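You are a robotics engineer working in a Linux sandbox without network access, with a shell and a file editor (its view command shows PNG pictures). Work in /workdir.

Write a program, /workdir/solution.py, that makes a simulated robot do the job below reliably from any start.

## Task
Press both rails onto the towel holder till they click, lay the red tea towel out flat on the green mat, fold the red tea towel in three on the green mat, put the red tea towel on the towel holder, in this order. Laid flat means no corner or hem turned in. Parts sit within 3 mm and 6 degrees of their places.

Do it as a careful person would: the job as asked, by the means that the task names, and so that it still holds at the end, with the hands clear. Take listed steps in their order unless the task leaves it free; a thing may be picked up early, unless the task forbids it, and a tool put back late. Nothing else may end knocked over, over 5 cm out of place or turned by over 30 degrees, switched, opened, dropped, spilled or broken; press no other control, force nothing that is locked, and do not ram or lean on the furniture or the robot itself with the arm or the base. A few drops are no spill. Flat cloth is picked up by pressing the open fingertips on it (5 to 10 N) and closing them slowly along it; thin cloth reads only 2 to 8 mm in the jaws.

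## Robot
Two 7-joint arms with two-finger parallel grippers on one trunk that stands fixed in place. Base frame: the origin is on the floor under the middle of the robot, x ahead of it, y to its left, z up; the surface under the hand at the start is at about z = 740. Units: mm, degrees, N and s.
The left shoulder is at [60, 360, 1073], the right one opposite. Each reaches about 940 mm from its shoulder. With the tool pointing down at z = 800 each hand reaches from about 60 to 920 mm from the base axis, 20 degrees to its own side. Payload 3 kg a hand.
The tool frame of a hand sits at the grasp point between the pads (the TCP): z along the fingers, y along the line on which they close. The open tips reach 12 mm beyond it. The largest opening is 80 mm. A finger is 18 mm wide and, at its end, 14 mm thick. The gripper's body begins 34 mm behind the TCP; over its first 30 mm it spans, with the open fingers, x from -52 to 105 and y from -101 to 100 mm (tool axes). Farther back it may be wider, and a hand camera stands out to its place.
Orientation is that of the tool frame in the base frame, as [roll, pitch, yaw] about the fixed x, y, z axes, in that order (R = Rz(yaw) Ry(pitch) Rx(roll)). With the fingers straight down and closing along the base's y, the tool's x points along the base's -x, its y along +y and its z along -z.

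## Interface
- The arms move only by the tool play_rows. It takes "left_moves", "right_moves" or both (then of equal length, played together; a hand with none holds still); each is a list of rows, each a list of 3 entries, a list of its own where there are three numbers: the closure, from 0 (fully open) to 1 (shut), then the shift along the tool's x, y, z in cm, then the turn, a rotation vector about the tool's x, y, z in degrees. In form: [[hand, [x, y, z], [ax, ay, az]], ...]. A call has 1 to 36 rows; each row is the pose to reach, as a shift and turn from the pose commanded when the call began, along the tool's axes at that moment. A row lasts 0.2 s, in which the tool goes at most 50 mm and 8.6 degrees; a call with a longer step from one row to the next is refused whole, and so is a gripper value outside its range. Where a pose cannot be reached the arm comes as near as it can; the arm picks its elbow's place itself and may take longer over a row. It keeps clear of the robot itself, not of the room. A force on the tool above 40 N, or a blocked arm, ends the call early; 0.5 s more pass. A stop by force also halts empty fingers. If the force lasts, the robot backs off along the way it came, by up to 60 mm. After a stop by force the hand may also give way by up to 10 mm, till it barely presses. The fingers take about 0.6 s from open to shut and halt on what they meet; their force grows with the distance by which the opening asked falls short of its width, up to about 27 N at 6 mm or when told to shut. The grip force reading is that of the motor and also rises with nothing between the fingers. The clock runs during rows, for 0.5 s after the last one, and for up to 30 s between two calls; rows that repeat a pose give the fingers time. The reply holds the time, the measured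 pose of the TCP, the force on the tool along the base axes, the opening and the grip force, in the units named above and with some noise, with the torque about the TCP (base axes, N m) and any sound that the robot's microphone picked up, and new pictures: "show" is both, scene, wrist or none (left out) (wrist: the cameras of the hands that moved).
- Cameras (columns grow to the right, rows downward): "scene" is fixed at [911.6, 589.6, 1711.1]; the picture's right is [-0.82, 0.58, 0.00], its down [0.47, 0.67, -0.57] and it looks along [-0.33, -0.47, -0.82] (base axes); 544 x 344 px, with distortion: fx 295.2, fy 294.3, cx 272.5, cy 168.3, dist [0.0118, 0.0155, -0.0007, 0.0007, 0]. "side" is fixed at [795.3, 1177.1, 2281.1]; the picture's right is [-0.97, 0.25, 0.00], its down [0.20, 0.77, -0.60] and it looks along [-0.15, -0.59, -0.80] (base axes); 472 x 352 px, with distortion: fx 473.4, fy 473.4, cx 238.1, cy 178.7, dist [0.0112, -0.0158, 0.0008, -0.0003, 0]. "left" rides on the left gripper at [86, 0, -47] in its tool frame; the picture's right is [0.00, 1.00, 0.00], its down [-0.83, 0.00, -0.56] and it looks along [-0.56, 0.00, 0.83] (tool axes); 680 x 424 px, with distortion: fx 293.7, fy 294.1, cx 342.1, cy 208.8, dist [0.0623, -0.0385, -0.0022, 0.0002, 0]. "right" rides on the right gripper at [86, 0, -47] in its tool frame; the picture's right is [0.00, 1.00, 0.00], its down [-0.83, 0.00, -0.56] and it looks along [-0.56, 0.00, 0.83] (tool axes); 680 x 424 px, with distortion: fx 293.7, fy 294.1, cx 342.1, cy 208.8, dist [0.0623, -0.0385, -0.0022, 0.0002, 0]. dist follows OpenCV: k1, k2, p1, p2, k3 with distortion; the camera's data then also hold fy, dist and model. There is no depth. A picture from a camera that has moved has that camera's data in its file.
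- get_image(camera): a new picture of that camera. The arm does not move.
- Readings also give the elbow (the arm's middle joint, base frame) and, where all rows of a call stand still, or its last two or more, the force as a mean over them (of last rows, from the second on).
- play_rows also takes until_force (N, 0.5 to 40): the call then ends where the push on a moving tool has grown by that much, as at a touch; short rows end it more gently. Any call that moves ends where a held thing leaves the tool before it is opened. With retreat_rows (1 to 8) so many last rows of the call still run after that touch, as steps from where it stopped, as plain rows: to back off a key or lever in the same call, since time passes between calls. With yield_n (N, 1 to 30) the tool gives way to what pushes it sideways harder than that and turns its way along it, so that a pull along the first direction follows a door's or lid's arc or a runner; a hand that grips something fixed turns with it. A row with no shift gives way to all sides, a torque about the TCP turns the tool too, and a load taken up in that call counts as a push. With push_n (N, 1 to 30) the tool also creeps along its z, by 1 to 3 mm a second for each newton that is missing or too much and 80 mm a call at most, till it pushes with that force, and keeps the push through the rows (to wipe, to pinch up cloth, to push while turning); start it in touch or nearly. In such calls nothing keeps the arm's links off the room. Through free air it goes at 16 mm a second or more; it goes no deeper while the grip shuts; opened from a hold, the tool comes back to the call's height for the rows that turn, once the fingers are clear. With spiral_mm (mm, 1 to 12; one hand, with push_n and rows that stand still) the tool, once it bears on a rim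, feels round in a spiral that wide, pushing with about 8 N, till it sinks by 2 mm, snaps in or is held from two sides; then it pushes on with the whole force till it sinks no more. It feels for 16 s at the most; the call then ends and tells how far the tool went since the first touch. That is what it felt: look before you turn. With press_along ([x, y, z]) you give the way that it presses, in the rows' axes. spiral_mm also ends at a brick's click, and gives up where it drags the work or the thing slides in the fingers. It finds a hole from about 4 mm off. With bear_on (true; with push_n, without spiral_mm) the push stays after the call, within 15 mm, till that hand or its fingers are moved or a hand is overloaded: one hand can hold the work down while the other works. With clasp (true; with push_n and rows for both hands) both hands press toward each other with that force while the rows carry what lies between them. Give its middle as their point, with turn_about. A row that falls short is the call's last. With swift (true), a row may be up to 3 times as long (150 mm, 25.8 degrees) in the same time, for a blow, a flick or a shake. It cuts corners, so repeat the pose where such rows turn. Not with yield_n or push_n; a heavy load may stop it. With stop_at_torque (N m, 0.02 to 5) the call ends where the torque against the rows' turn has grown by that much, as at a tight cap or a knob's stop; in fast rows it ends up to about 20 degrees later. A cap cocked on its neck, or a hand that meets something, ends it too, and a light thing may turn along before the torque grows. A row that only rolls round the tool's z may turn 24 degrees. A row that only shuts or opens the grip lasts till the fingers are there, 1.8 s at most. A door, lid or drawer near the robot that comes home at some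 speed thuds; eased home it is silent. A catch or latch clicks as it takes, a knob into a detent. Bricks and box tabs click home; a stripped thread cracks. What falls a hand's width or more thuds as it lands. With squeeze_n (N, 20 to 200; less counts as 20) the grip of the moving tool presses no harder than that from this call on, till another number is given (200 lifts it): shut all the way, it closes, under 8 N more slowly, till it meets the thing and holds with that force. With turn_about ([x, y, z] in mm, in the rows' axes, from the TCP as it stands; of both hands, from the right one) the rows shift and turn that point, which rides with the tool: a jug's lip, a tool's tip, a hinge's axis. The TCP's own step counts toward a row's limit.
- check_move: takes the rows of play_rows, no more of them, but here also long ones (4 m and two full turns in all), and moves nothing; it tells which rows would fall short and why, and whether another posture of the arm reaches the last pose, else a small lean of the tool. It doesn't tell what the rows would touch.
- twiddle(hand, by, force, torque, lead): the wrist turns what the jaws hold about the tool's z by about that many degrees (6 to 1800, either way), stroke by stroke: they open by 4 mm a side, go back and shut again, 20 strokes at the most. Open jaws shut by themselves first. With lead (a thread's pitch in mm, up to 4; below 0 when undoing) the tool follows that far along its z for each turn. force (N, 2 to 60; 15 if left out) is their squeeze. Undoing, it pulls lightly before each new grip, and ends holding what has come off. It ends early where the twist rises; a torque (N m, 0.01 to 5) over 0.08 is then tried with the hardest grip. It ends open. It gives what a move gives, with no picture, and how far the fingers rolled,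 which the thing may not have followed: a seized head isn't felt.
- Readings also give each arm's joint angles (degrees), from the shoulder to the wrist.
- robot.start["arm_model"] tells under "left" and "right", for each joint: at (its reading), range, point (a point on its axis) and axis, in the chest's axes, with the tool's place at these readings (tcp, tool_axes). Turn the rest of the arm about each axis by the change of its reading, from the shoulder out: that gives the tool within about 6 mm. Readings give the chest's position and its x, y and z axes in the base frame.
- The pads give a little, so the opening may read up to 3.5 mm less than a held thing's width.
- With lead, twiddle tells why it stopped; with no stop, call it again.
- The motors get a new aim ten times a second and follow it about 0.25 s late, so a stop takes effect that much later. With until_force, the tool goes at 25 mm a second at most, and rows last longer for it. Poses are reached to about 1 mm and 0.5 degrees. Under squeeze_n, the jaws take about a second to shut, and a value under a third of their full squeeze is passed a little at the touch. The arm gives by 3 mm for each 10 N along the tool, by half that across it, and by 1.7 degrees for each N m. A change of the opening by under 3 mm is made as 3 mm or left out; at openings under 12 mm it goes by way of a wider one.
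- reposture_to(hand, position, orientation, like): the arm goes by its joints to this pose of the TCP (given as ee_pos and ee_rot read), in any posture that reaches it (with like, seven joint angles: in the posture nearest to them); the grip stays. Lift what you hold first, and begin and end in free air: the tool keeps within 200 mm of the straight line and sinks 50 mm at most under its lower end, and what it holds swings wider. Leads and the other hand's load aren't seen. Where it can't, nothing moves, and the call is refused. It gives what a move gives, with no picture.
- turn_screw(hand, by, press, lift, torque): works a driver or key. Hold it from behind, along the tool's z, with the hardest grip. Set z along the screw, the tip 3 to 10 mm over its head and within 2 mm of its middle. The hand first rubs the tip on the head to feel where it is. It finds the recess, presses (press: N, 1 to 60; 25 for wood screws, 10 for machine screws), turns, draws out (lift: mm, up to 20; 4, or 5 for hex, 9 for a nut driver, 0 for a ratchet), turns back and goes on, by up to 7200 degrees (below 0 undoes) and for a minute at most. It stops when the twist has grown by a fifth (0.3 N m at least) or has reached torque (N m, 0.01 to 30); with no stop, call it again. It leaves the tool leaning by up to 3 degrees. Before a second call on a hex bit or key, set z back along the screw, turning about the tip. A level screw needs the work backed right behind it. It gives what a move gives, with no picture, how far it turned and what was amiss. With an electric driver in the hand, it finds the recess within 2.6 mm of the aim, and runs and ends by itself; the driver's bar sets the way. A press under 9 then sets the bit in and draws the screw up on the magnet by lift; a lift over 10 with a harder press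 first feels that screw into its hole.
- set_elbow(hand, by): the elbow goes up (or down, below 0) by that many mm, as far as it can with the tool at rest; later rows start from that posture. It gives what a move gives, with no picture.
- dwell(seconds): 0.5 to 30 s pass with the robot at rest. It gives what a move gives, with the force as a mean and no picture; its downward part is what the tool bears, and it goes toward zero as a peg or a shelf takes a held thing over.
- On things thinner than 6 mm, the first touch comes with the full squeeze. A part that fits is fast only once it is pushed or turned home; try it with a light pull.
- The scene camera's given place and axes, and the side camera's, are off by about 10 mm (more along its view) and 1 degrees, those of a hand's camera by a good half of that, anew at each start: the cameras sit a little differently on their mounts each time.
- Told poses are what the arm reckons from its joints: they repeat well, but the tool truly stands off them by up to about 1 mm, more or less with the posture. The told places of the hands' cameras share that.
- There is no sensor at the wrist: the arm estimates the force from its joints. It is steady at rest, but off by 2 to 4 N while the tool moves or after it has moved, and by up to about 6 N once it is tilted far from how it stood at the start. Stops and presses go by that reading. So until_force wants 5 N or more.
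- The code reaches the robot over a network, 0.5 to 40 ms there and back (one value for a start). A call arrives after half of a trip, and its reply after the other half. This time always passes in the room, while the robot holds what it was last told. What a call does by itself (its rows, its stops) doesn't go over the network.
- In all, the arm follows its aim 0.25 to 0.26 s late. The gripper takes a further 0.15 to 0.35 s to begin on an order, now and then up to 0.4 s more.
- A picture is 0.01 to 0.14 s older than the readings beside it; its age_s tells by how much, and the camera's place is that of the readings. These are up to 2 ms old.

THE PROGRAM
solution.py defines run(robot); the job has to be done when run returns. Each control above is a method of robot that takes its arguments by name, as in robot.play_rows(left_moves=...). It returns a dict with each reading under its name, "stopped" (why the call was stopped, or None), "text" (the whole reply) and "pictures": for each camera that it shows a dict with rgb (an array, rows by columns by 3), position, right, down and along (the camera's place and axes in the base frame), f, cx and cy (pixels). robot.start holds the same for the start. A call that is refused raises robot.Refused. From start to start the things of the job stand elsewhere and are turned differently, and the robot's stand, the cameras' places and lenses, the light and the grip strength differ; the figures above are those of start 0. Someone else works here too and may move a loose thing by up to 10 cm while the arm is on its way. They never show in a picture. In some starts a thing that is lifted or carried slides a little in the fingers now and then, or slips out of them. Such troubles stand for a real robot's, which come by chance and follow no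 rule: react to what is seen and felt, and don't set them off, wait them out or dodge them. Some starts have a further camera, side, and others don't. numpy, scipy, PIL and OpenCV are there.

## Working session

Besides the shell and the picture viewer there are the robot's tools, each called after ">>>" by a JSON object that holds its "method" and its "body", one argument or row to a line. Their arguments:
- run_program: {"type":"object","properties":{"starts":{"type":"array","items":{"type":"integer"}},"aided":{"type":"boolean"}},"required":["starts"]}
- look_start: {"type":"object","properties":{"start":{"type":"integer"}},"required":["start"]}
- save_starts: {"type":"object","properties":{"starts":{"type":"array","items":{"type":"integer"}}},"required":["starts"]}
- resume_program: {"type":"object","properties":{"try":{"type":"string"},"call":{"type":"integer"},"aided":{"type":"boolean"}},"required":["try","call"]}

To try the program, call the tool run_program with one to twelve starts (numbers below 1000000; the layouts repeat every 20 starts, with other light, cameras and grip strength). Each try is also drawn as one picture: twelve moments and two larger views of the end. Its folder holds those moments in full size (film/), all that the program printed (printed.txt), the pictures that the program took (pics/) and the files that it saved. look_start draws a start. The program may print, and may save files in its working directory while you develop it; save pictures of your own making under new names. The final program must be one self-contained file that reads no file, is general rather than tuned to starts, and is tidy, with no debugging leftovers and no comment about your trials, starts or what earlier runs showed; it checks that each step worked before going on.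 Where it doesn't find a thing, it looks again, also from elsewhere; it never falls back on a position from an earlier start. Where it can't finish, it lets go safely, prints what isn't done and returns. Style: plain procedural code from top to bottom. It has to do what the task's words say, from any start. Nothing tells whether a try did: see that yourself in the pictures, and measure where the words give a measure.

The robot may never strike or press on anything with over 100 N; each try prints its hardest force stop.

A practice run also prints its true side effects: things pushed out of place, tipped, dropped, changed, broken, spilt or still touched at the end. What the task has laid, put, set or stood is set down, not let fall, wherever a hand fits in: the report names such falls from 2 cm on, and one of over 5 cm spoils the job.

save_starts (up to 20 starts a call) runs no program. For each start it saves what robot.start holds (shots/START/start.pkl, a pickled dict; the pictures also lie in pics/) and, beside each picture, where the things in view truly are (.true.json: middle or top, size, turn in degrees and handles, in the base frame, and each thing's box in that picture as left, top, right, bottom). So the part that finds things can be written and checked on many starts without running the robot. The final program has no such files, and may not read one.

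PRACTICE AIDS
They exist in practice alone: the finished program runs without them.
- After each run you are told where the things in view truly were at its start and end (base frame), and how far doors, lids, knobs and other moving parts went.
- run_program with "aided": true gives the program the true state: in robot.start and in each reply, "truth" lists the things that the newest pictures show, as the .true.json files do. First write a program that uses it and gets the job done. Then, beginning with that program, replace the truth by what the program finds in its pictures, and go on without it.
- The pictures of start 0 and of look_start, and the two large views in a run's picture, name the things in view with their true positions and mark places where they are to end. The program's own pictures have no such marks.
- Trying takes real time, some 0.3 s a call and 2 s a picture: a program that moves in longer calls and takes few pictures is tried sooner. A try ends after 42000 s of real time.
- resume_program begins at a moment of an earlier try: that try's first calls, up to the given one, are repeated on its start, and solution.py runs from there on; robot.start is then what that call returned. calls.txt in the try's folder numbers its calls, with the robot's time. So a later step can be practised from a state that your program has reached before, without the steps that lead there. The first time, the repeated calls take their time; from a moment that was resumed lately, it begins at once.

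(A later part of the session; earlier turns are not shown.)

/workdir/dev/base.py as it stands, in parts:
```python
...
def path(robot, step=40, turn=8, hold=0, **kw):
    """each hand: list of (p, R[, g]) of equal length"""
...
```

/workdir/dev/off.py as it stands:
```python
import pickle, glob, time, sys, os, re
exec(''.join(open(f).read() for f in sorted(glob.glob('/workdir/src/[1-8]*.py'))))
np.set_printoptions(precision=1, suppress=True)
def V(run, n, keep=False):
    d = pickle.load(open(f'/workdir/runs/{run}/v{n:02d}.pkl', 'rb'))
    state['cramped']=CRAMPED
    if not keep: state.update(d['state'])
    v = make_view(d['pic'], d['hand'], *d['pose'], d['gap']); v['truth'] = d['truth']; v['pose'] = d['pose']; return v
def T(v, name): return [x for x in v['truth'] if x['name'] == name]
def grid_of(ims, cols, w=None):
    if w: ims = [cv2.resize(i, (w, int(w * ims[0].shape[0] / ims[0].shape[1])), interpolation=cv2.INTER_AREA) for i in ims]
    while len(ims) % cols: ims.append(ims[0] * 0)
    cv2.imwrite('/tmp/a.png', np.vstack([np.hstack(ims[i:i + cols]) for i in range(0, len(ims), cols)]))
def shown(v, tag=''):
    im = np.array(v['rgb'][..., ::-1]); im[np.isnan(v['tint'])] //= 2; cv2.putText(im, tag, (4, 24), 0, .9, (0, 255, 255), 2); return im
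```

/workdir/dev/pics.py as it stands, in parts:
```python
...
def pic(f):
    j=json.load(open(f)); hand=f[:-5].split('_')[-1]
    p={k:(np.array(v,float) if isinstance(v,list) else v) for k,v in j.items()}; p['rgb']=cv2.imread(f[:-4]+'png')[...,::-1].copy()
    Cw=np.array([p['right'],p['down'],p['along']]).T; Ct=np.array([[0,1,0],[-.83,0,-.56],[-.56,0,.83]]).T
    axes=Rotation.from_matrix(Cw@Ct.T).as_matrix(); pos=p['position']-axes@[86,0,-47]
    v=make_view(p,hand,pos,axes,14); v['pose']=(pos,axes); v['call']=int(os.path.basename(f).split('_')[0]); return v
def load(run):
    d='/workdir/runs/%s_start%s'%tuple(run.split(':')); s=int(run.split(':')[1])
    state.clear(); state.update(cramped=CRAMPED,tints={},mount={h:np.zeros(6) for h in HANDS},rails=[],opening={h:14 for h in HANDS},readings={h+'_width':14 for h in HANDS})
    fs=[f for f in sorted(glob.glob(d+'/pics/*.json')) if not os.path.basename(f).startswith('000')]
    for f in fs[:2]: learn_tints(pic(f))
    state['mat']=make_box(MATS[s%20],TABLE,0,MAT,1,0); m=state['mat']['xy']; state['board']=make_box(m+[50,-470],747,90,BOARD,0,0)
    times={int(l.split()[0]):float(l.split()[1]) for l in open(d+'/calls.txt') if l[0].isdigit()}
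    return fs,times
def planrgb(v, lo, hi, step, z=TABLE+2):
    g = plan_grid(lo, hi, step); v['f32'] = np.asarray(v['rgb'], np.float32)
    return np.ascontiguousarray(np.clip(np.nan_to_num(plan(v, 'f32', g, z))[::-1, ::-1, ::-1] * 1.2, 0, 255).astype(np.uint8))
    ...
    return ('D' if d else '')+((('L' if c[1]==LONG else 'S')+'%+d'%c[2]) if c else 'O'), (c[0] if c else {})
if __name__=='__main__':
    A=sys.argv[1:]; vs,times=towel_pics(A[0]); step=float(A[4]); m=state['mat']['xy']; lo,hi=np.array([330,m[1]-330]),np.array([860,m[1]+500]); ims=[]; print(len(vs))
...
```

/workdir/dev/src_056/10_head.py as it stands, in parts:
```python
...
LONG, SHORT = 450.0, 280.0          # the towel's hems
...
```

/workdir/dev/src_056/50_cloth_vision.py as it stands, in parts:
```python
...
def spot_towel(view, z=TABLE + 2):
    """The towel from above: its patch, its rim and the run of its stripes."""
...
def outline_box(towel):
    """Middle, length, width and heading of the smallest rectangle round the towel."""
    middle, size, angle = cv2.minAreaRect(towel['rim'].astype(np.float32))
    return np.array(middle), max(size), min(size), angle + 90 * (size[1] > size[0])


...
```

View /tmp/b.png

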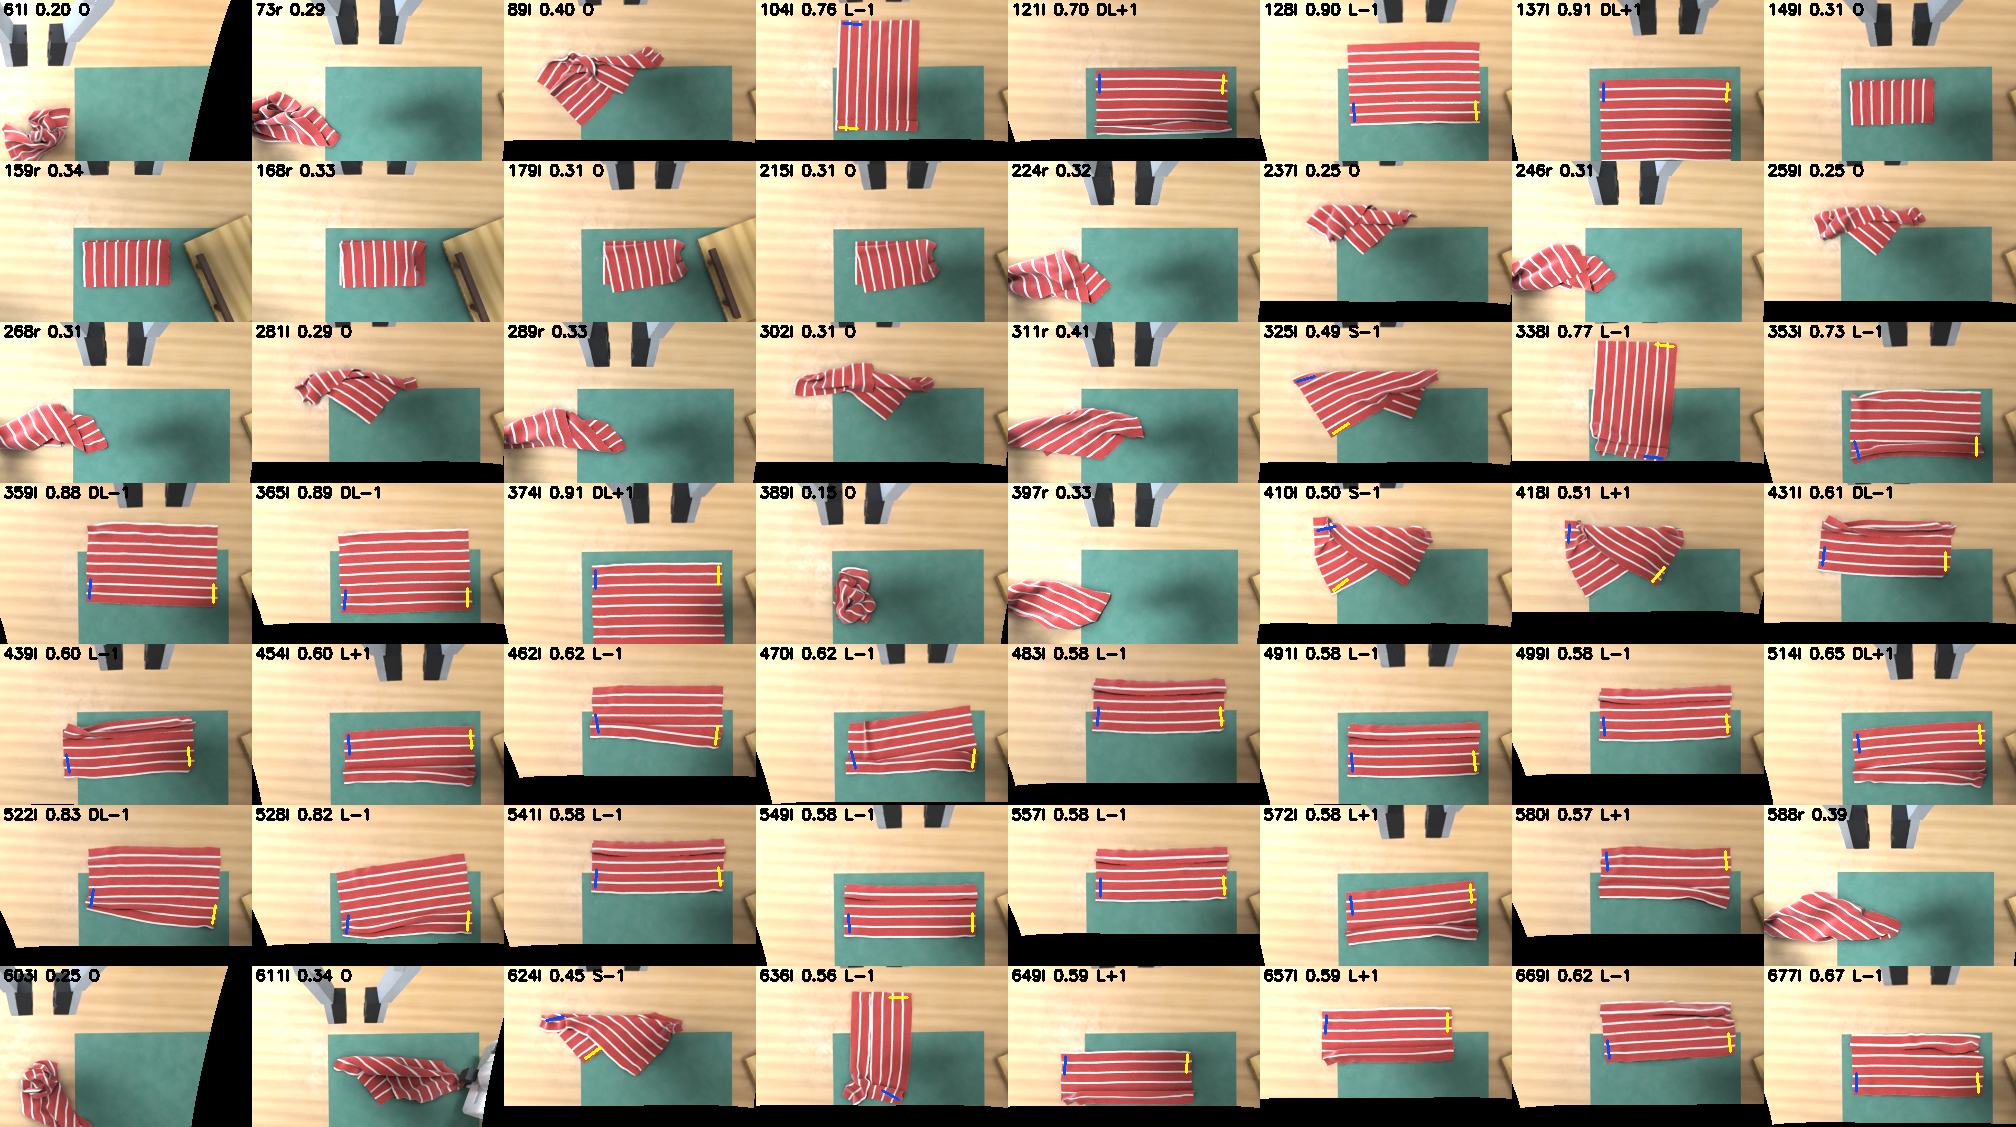

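View /tmp/c.png

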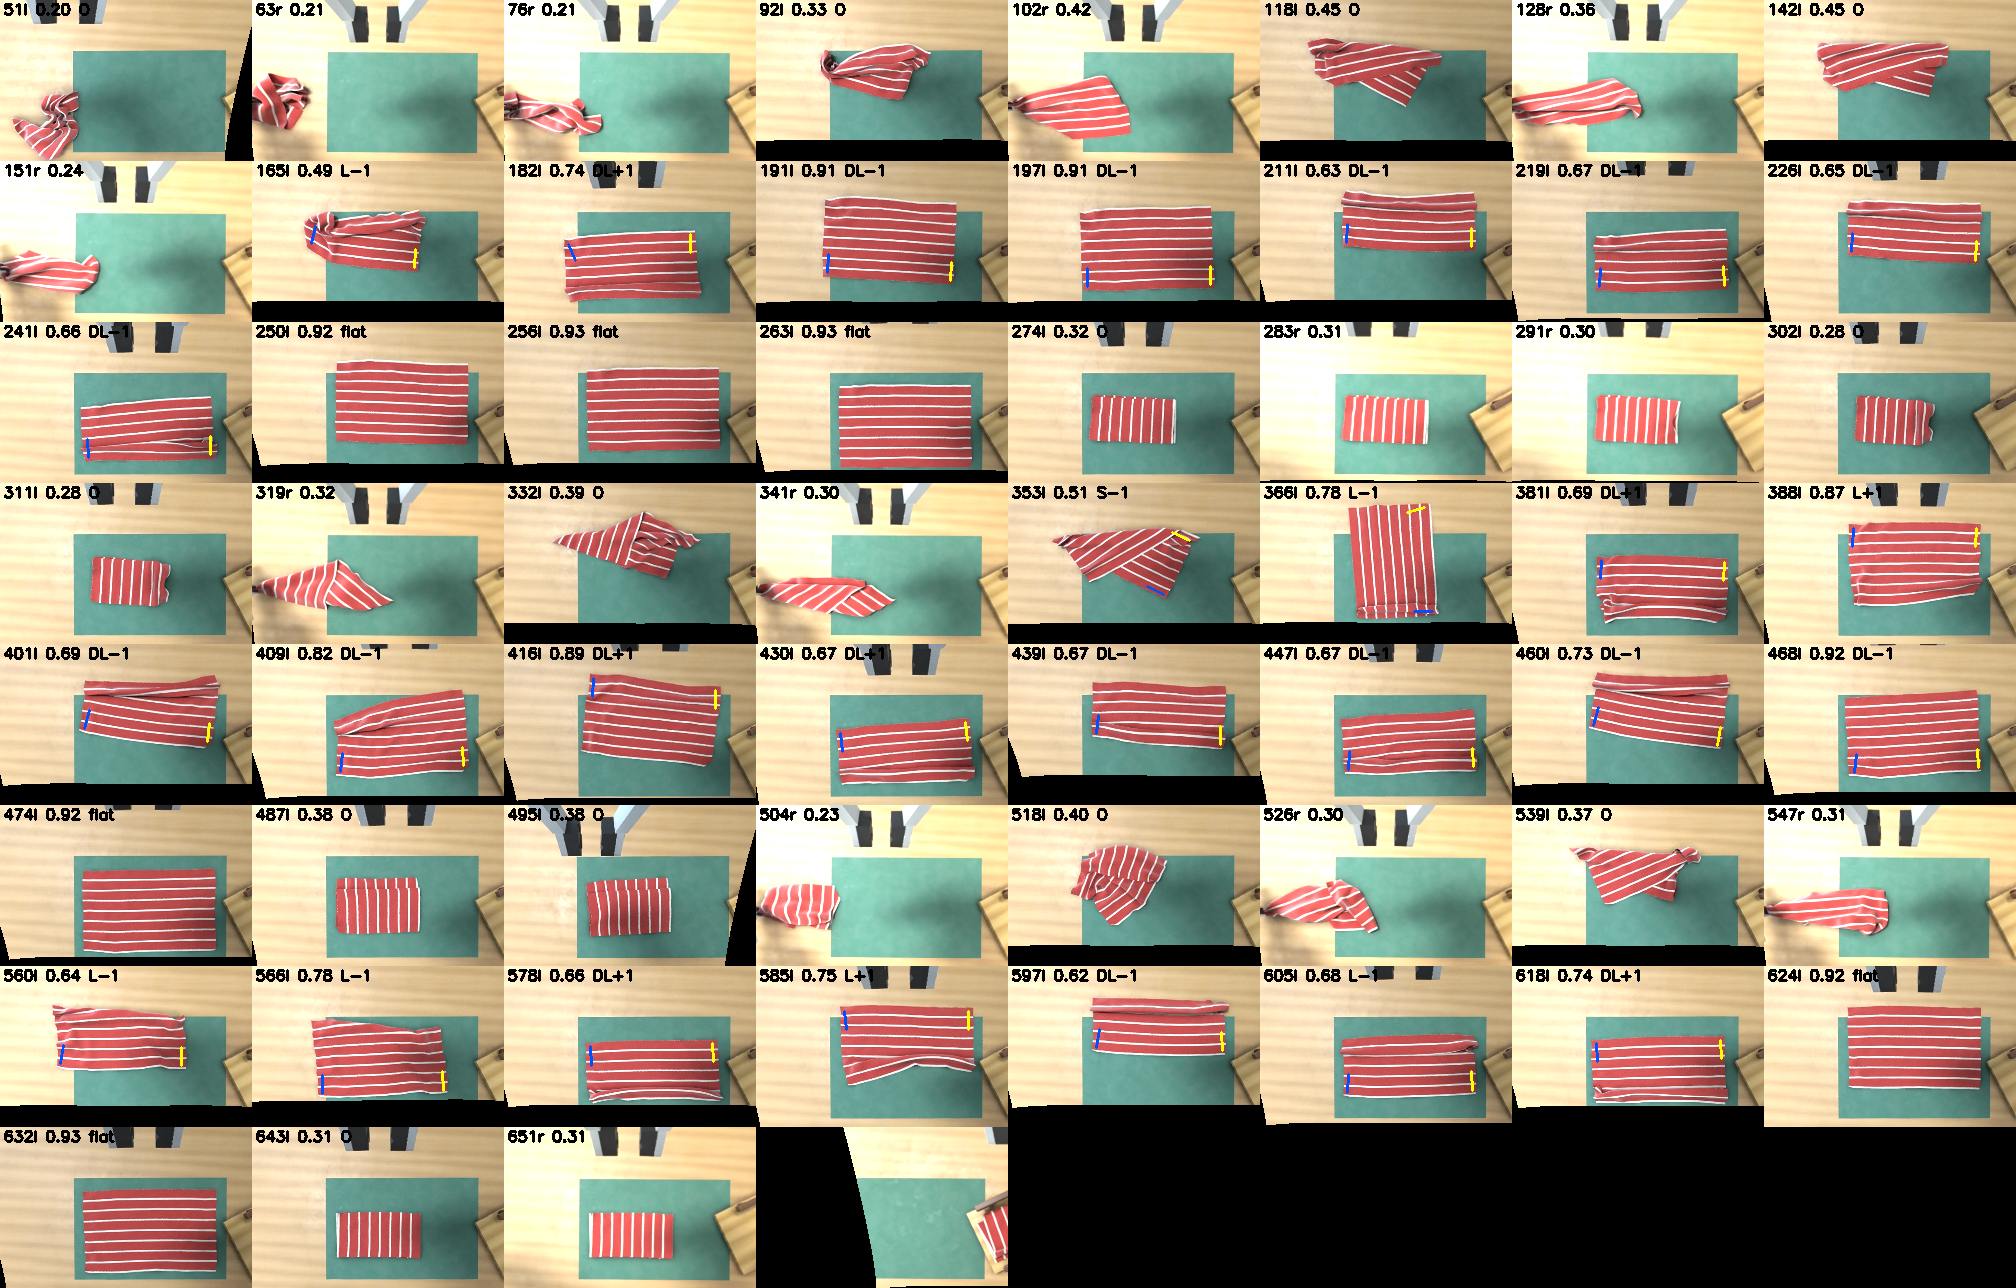

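View /tmp/d.png

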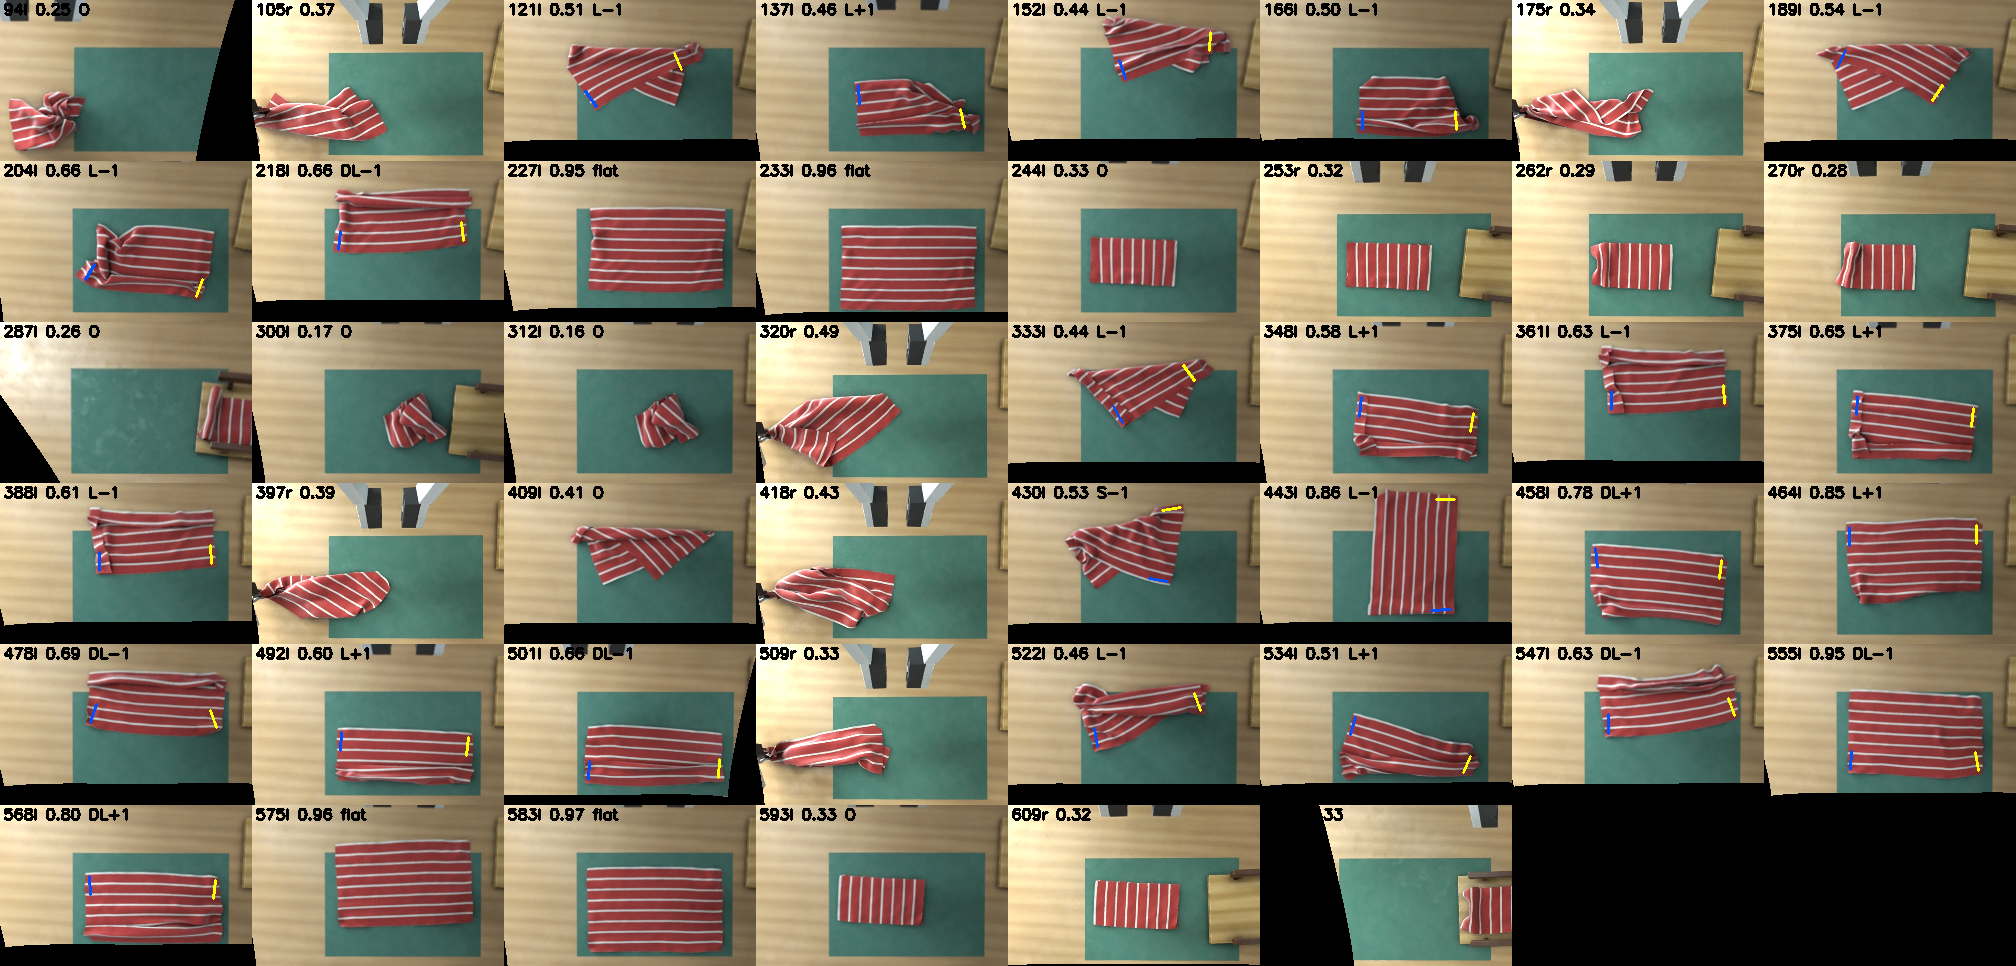

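View /tmp/a.png

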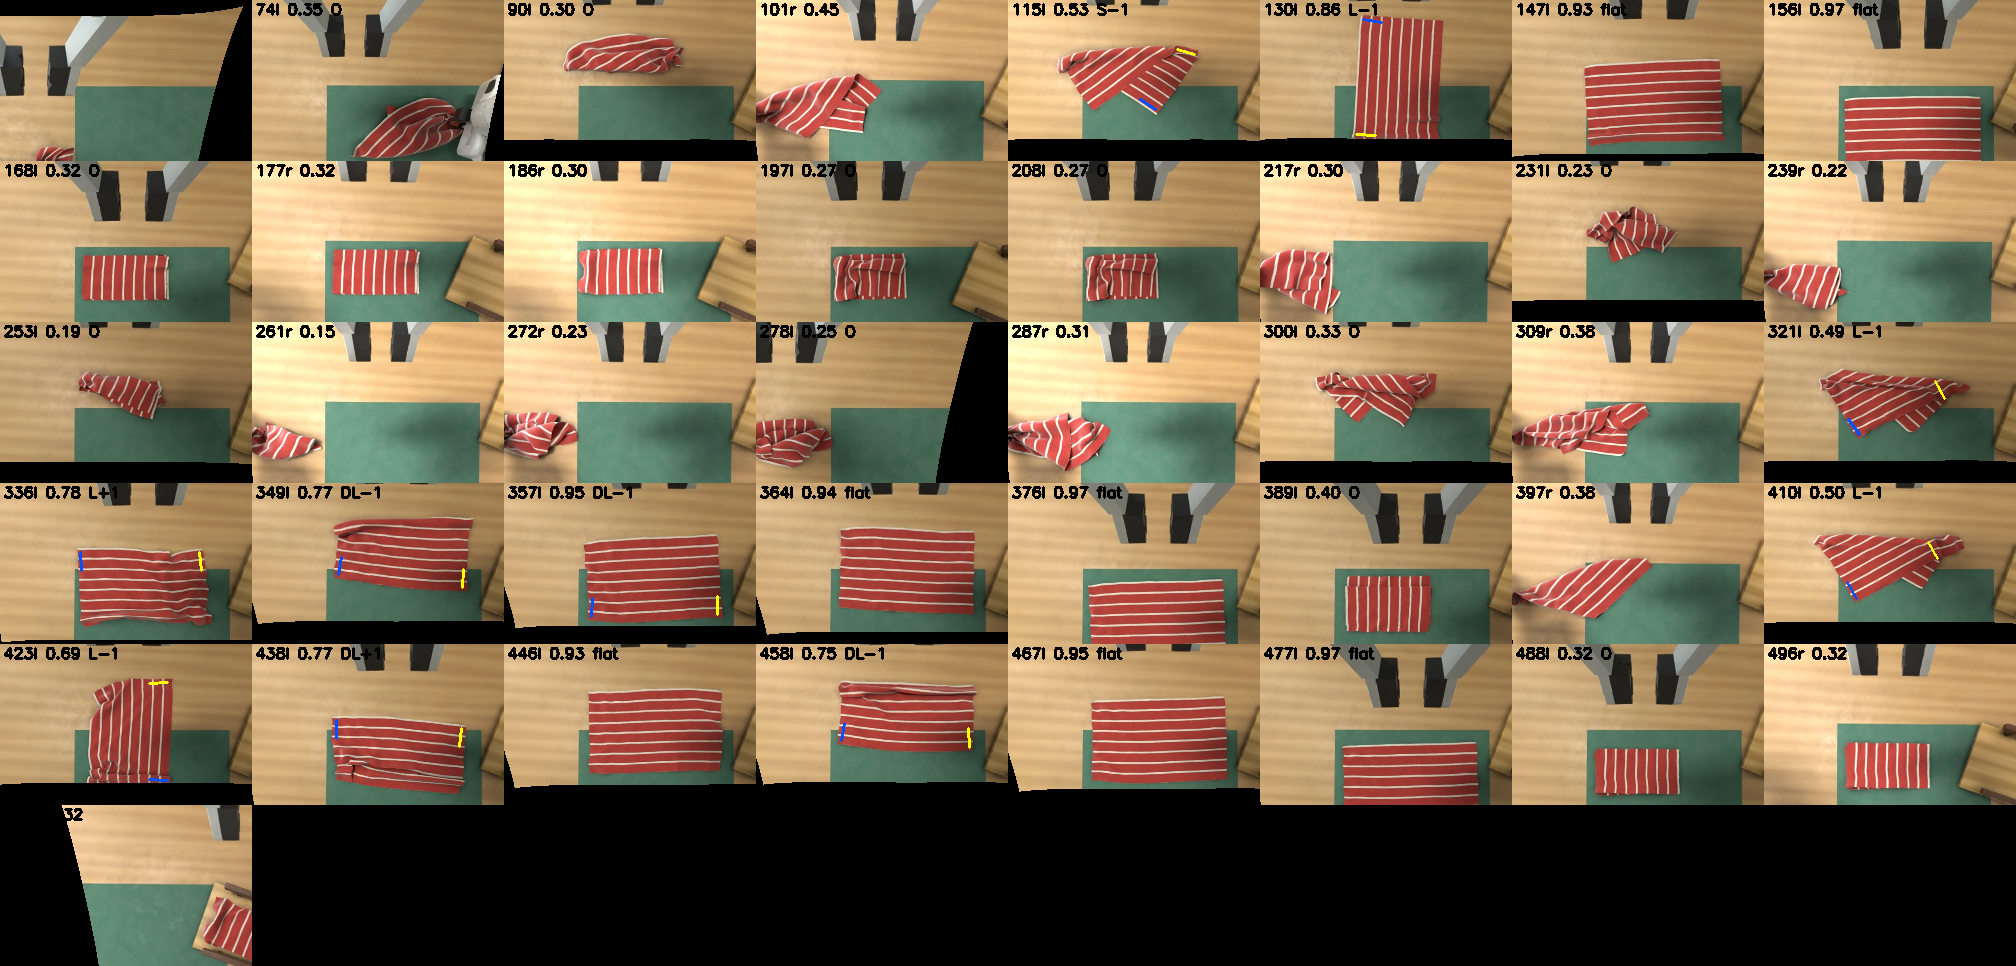

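```bash
cd /workdir; for f in runs/0[45]*/log.txt; do grep -A6 "> scoop" $f | grep "scoop\|push_n" | cut -c14-150 | awk -v r=$(basename $(dirname $f)) '/> scoop/{a=$0} /push_n/{b=b" "$0} /< scoop/{sub(/.*> scoop/,"",a); gsub(/! call|..push_n.: 10.| +/," ",b); print r,a,b,$NF; b=""}'; done | tr -s ' ' | cut -c1-200; cat > /tmp/h.py <<'E'
exec(open('/workdir/dev/pics.py').read().split("if __name__")[0])
ims=[]
for run,calls in (('056:129',(159,168,179)),('056:130',(283,291,302)),('056:133',(253,262,270)),('056:138',(177,186,197)),('056:128',(630,)),('056:130',(487,)),('056:138',(389,))):
    fs,times=load(run)
    sel=[f for f in fs if int(os.path.basename(f)[:3]) in calls]
    if run=='056:128': sel+=[f for f in fs if 632<int(os.path.basename(f)[:3])<643][-1:]
    for f in sel:
        v=pic(f); t=spot_towel(v); m=t['xy']; im=planrgb(v,m-180,m+180,1.0)[:358,:358].copy(); b=outline_box(t)
        cv2.putText(im,'%s %d L%d B%d f%.2f'%(run,v['call'],b[1],b[2],t['opened']*LONG*SHORT/b[1]/b[2]),(3,16),0,.55,(0,0,0),2); ims.append(im)
grid_of(ims,6)
E
python3 /tmp/h.py
```

```text
045_start42 ([540.0, 128.8] [0.0, 1.0] 0.00) 216 r [541.1, 131.0, 754.2] F[0.6, 1.0, 10.2] w4.6 miss 3 [] 4.6
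045_start49 ([540.0, -120.8] [-0.1, -1.0] -4.0) 328 r [542.2, -119.7, 755.0] F[-0.4, 1.2, 10.3] w3.0 miss 3 [] 3.0
045_start49 ([536.8, -116.9] [-0.1, -1.0] -5.2) 336 r [539.0, -115.3, 756.4] F[-0.9, -0.7, 10.8] w11.5 miss 2 [] 4.1
045_start58 ([506.8, 129.7] [0.1, 1.0] -3.7) 195 r [508.6, 131.7, 754.7] F[0.9, 2.3, 9.6] w7.1 miss 3 [] 6.1
050_start65 ([518.3, -65.7] [-0.0, -1.0] -0.70) 182 r [520.0, -65.6, 754.5] F[-0.4, -3.1, 8.1] w4.6 miss 3 [] 4.6
050_start71 ([512.4, 81.0] [0.0, 1.0] 0.00) 125 r [513.7, 81.6, 754.2] F[0.4, 0.5, 10.2] w5.2 miss 3 [] 5.2
050_start75 ([513.0, -28.7] [0.0, -1.0] 0.84) 186 r [514.5, -28.3, 754.4] F[-0.3, -0.2, 9.3] w5.2 miss 3 [] 5.2
050_start76 ([536.4, -129.1] [0.1, -1.0] 6.2) 125 r [537.9, -127.8, 754.3] F[-0.8, -1.3, 9.4] w5.0 miss 3 [] 4.7
054_start81 ([567.3, 225.5] [-0.1, 1.0] 5.3) 109 r [568.9, 226.5, 754.4] F[1.2, -0.2, 9.7] w6.1 miss 3 [] 6.1
054_start82 ([526.4, 132.2] [0.1, 1.0] -4.6) 165 r [527.4, 132.9, 755.0] F[1.0, 1.4, 10.0] w5.3 miss 2 [] 4.7
054_start89 ([517.1, -120.7] [-0.1, -1.0] -5.7) 201 r [518.9, -119.8, 754.8] F[-1.5, -0.9, 10.1] w7.6 miss 3 [] 7.0
054_start89 ([509.3, -127.7] [-0.1, -1.0] -8.0) 209 r [511.2, -127.0, 754.8] F[-1.1, -1.8, 8.6] w7.6 miss 3 [] 6.2
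054_start93 ([519.1, 186.7] [0.0, 1.0] -1.89) 129 r [520.1, 186.9, 754.6] F[0.0, -0.5, 9.4] w6.6 miss 3 [] 6.2
055_start101 ([587.1, 11.5] [0.0, -1.0] 0.07) 238 r [588.6, 12.2, 754.5] F[2.2, -3.1, 10.2] w6.5 miss 3 [] 4.9
055_start103 ([556.4, 28.1] [0.0, -1.0] 0.42) 176 r [558.3, 28.7, 755.2] F[-1.0, -5.8, 11.3] w7.8 miss 3 [] 6.5
055_start104 ([516.8, -125.8] [-0.0, -1.0] -1.44) 152 r [518.4, -124.4, 754.1] F[-3.2, 0.2, 14.2] w7.3 miss 3 [] 7.2
055_start104 ([519.4, -136.7] [-0.0, -1.0] -1.32) 160 r [520.9, -135.9, 754.6] F[1.4, -0.8, 9.5] w7.0 miss 4 [] 6.9
055_start105 ([535.3, 140.5] [0.0, 1.0] -0.98) 170 r [536.5, 142.0, 755.0] F[0.1, 2.6, 10.0] w4.8 miss 2 [] 4.4
055_start107 ([527.6, 225.3] [-0.0, 1.0] 2.9) 133 r [529.0, 226.7, 754.9] F[-0.1, 3.1, 10.0] w4.8 miss 3 [] 4.6
055_start111 ([528.7, 80.8] [0.0, 1.0] -2.5) 145 r [530.9, 82.5, 754.7] F[1.4, -0.1, 10.2] w6.9 miss 3 [] 4.7
055_start112 ([541.5, 243.1] [-0.1, 1.0] 3.0) 218 r [542.6, 244.5, 754.2] F[2.2, 2.0, 9.7] w4.0 miss 3 [] 4.0
055_start116 ([532.2, -121.4] [0.1, -1.0] 2.9) 175 r [534.4, -121.1, 754.7] F[-0.2, -1.2, 9.9] w6.0 miss 3 [] 5.4
055_start117 ([529.7, 85.4] [0.0, 1.0] -1.42) 126 r [531.1, 86.5, 753.9] F[0.4, 1.2, 9.9] w4.8 miss 4 [] 4.8
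055_start118 ([489.2, 124.5] [-0.0, 1.0] 0.68) 176 r [490.6, 126.1, 755.0] F[-0.5, -1.6, 2.2] w18.8 miss 3 stopped in row 9 (right hand): the held thing le 4.0
```

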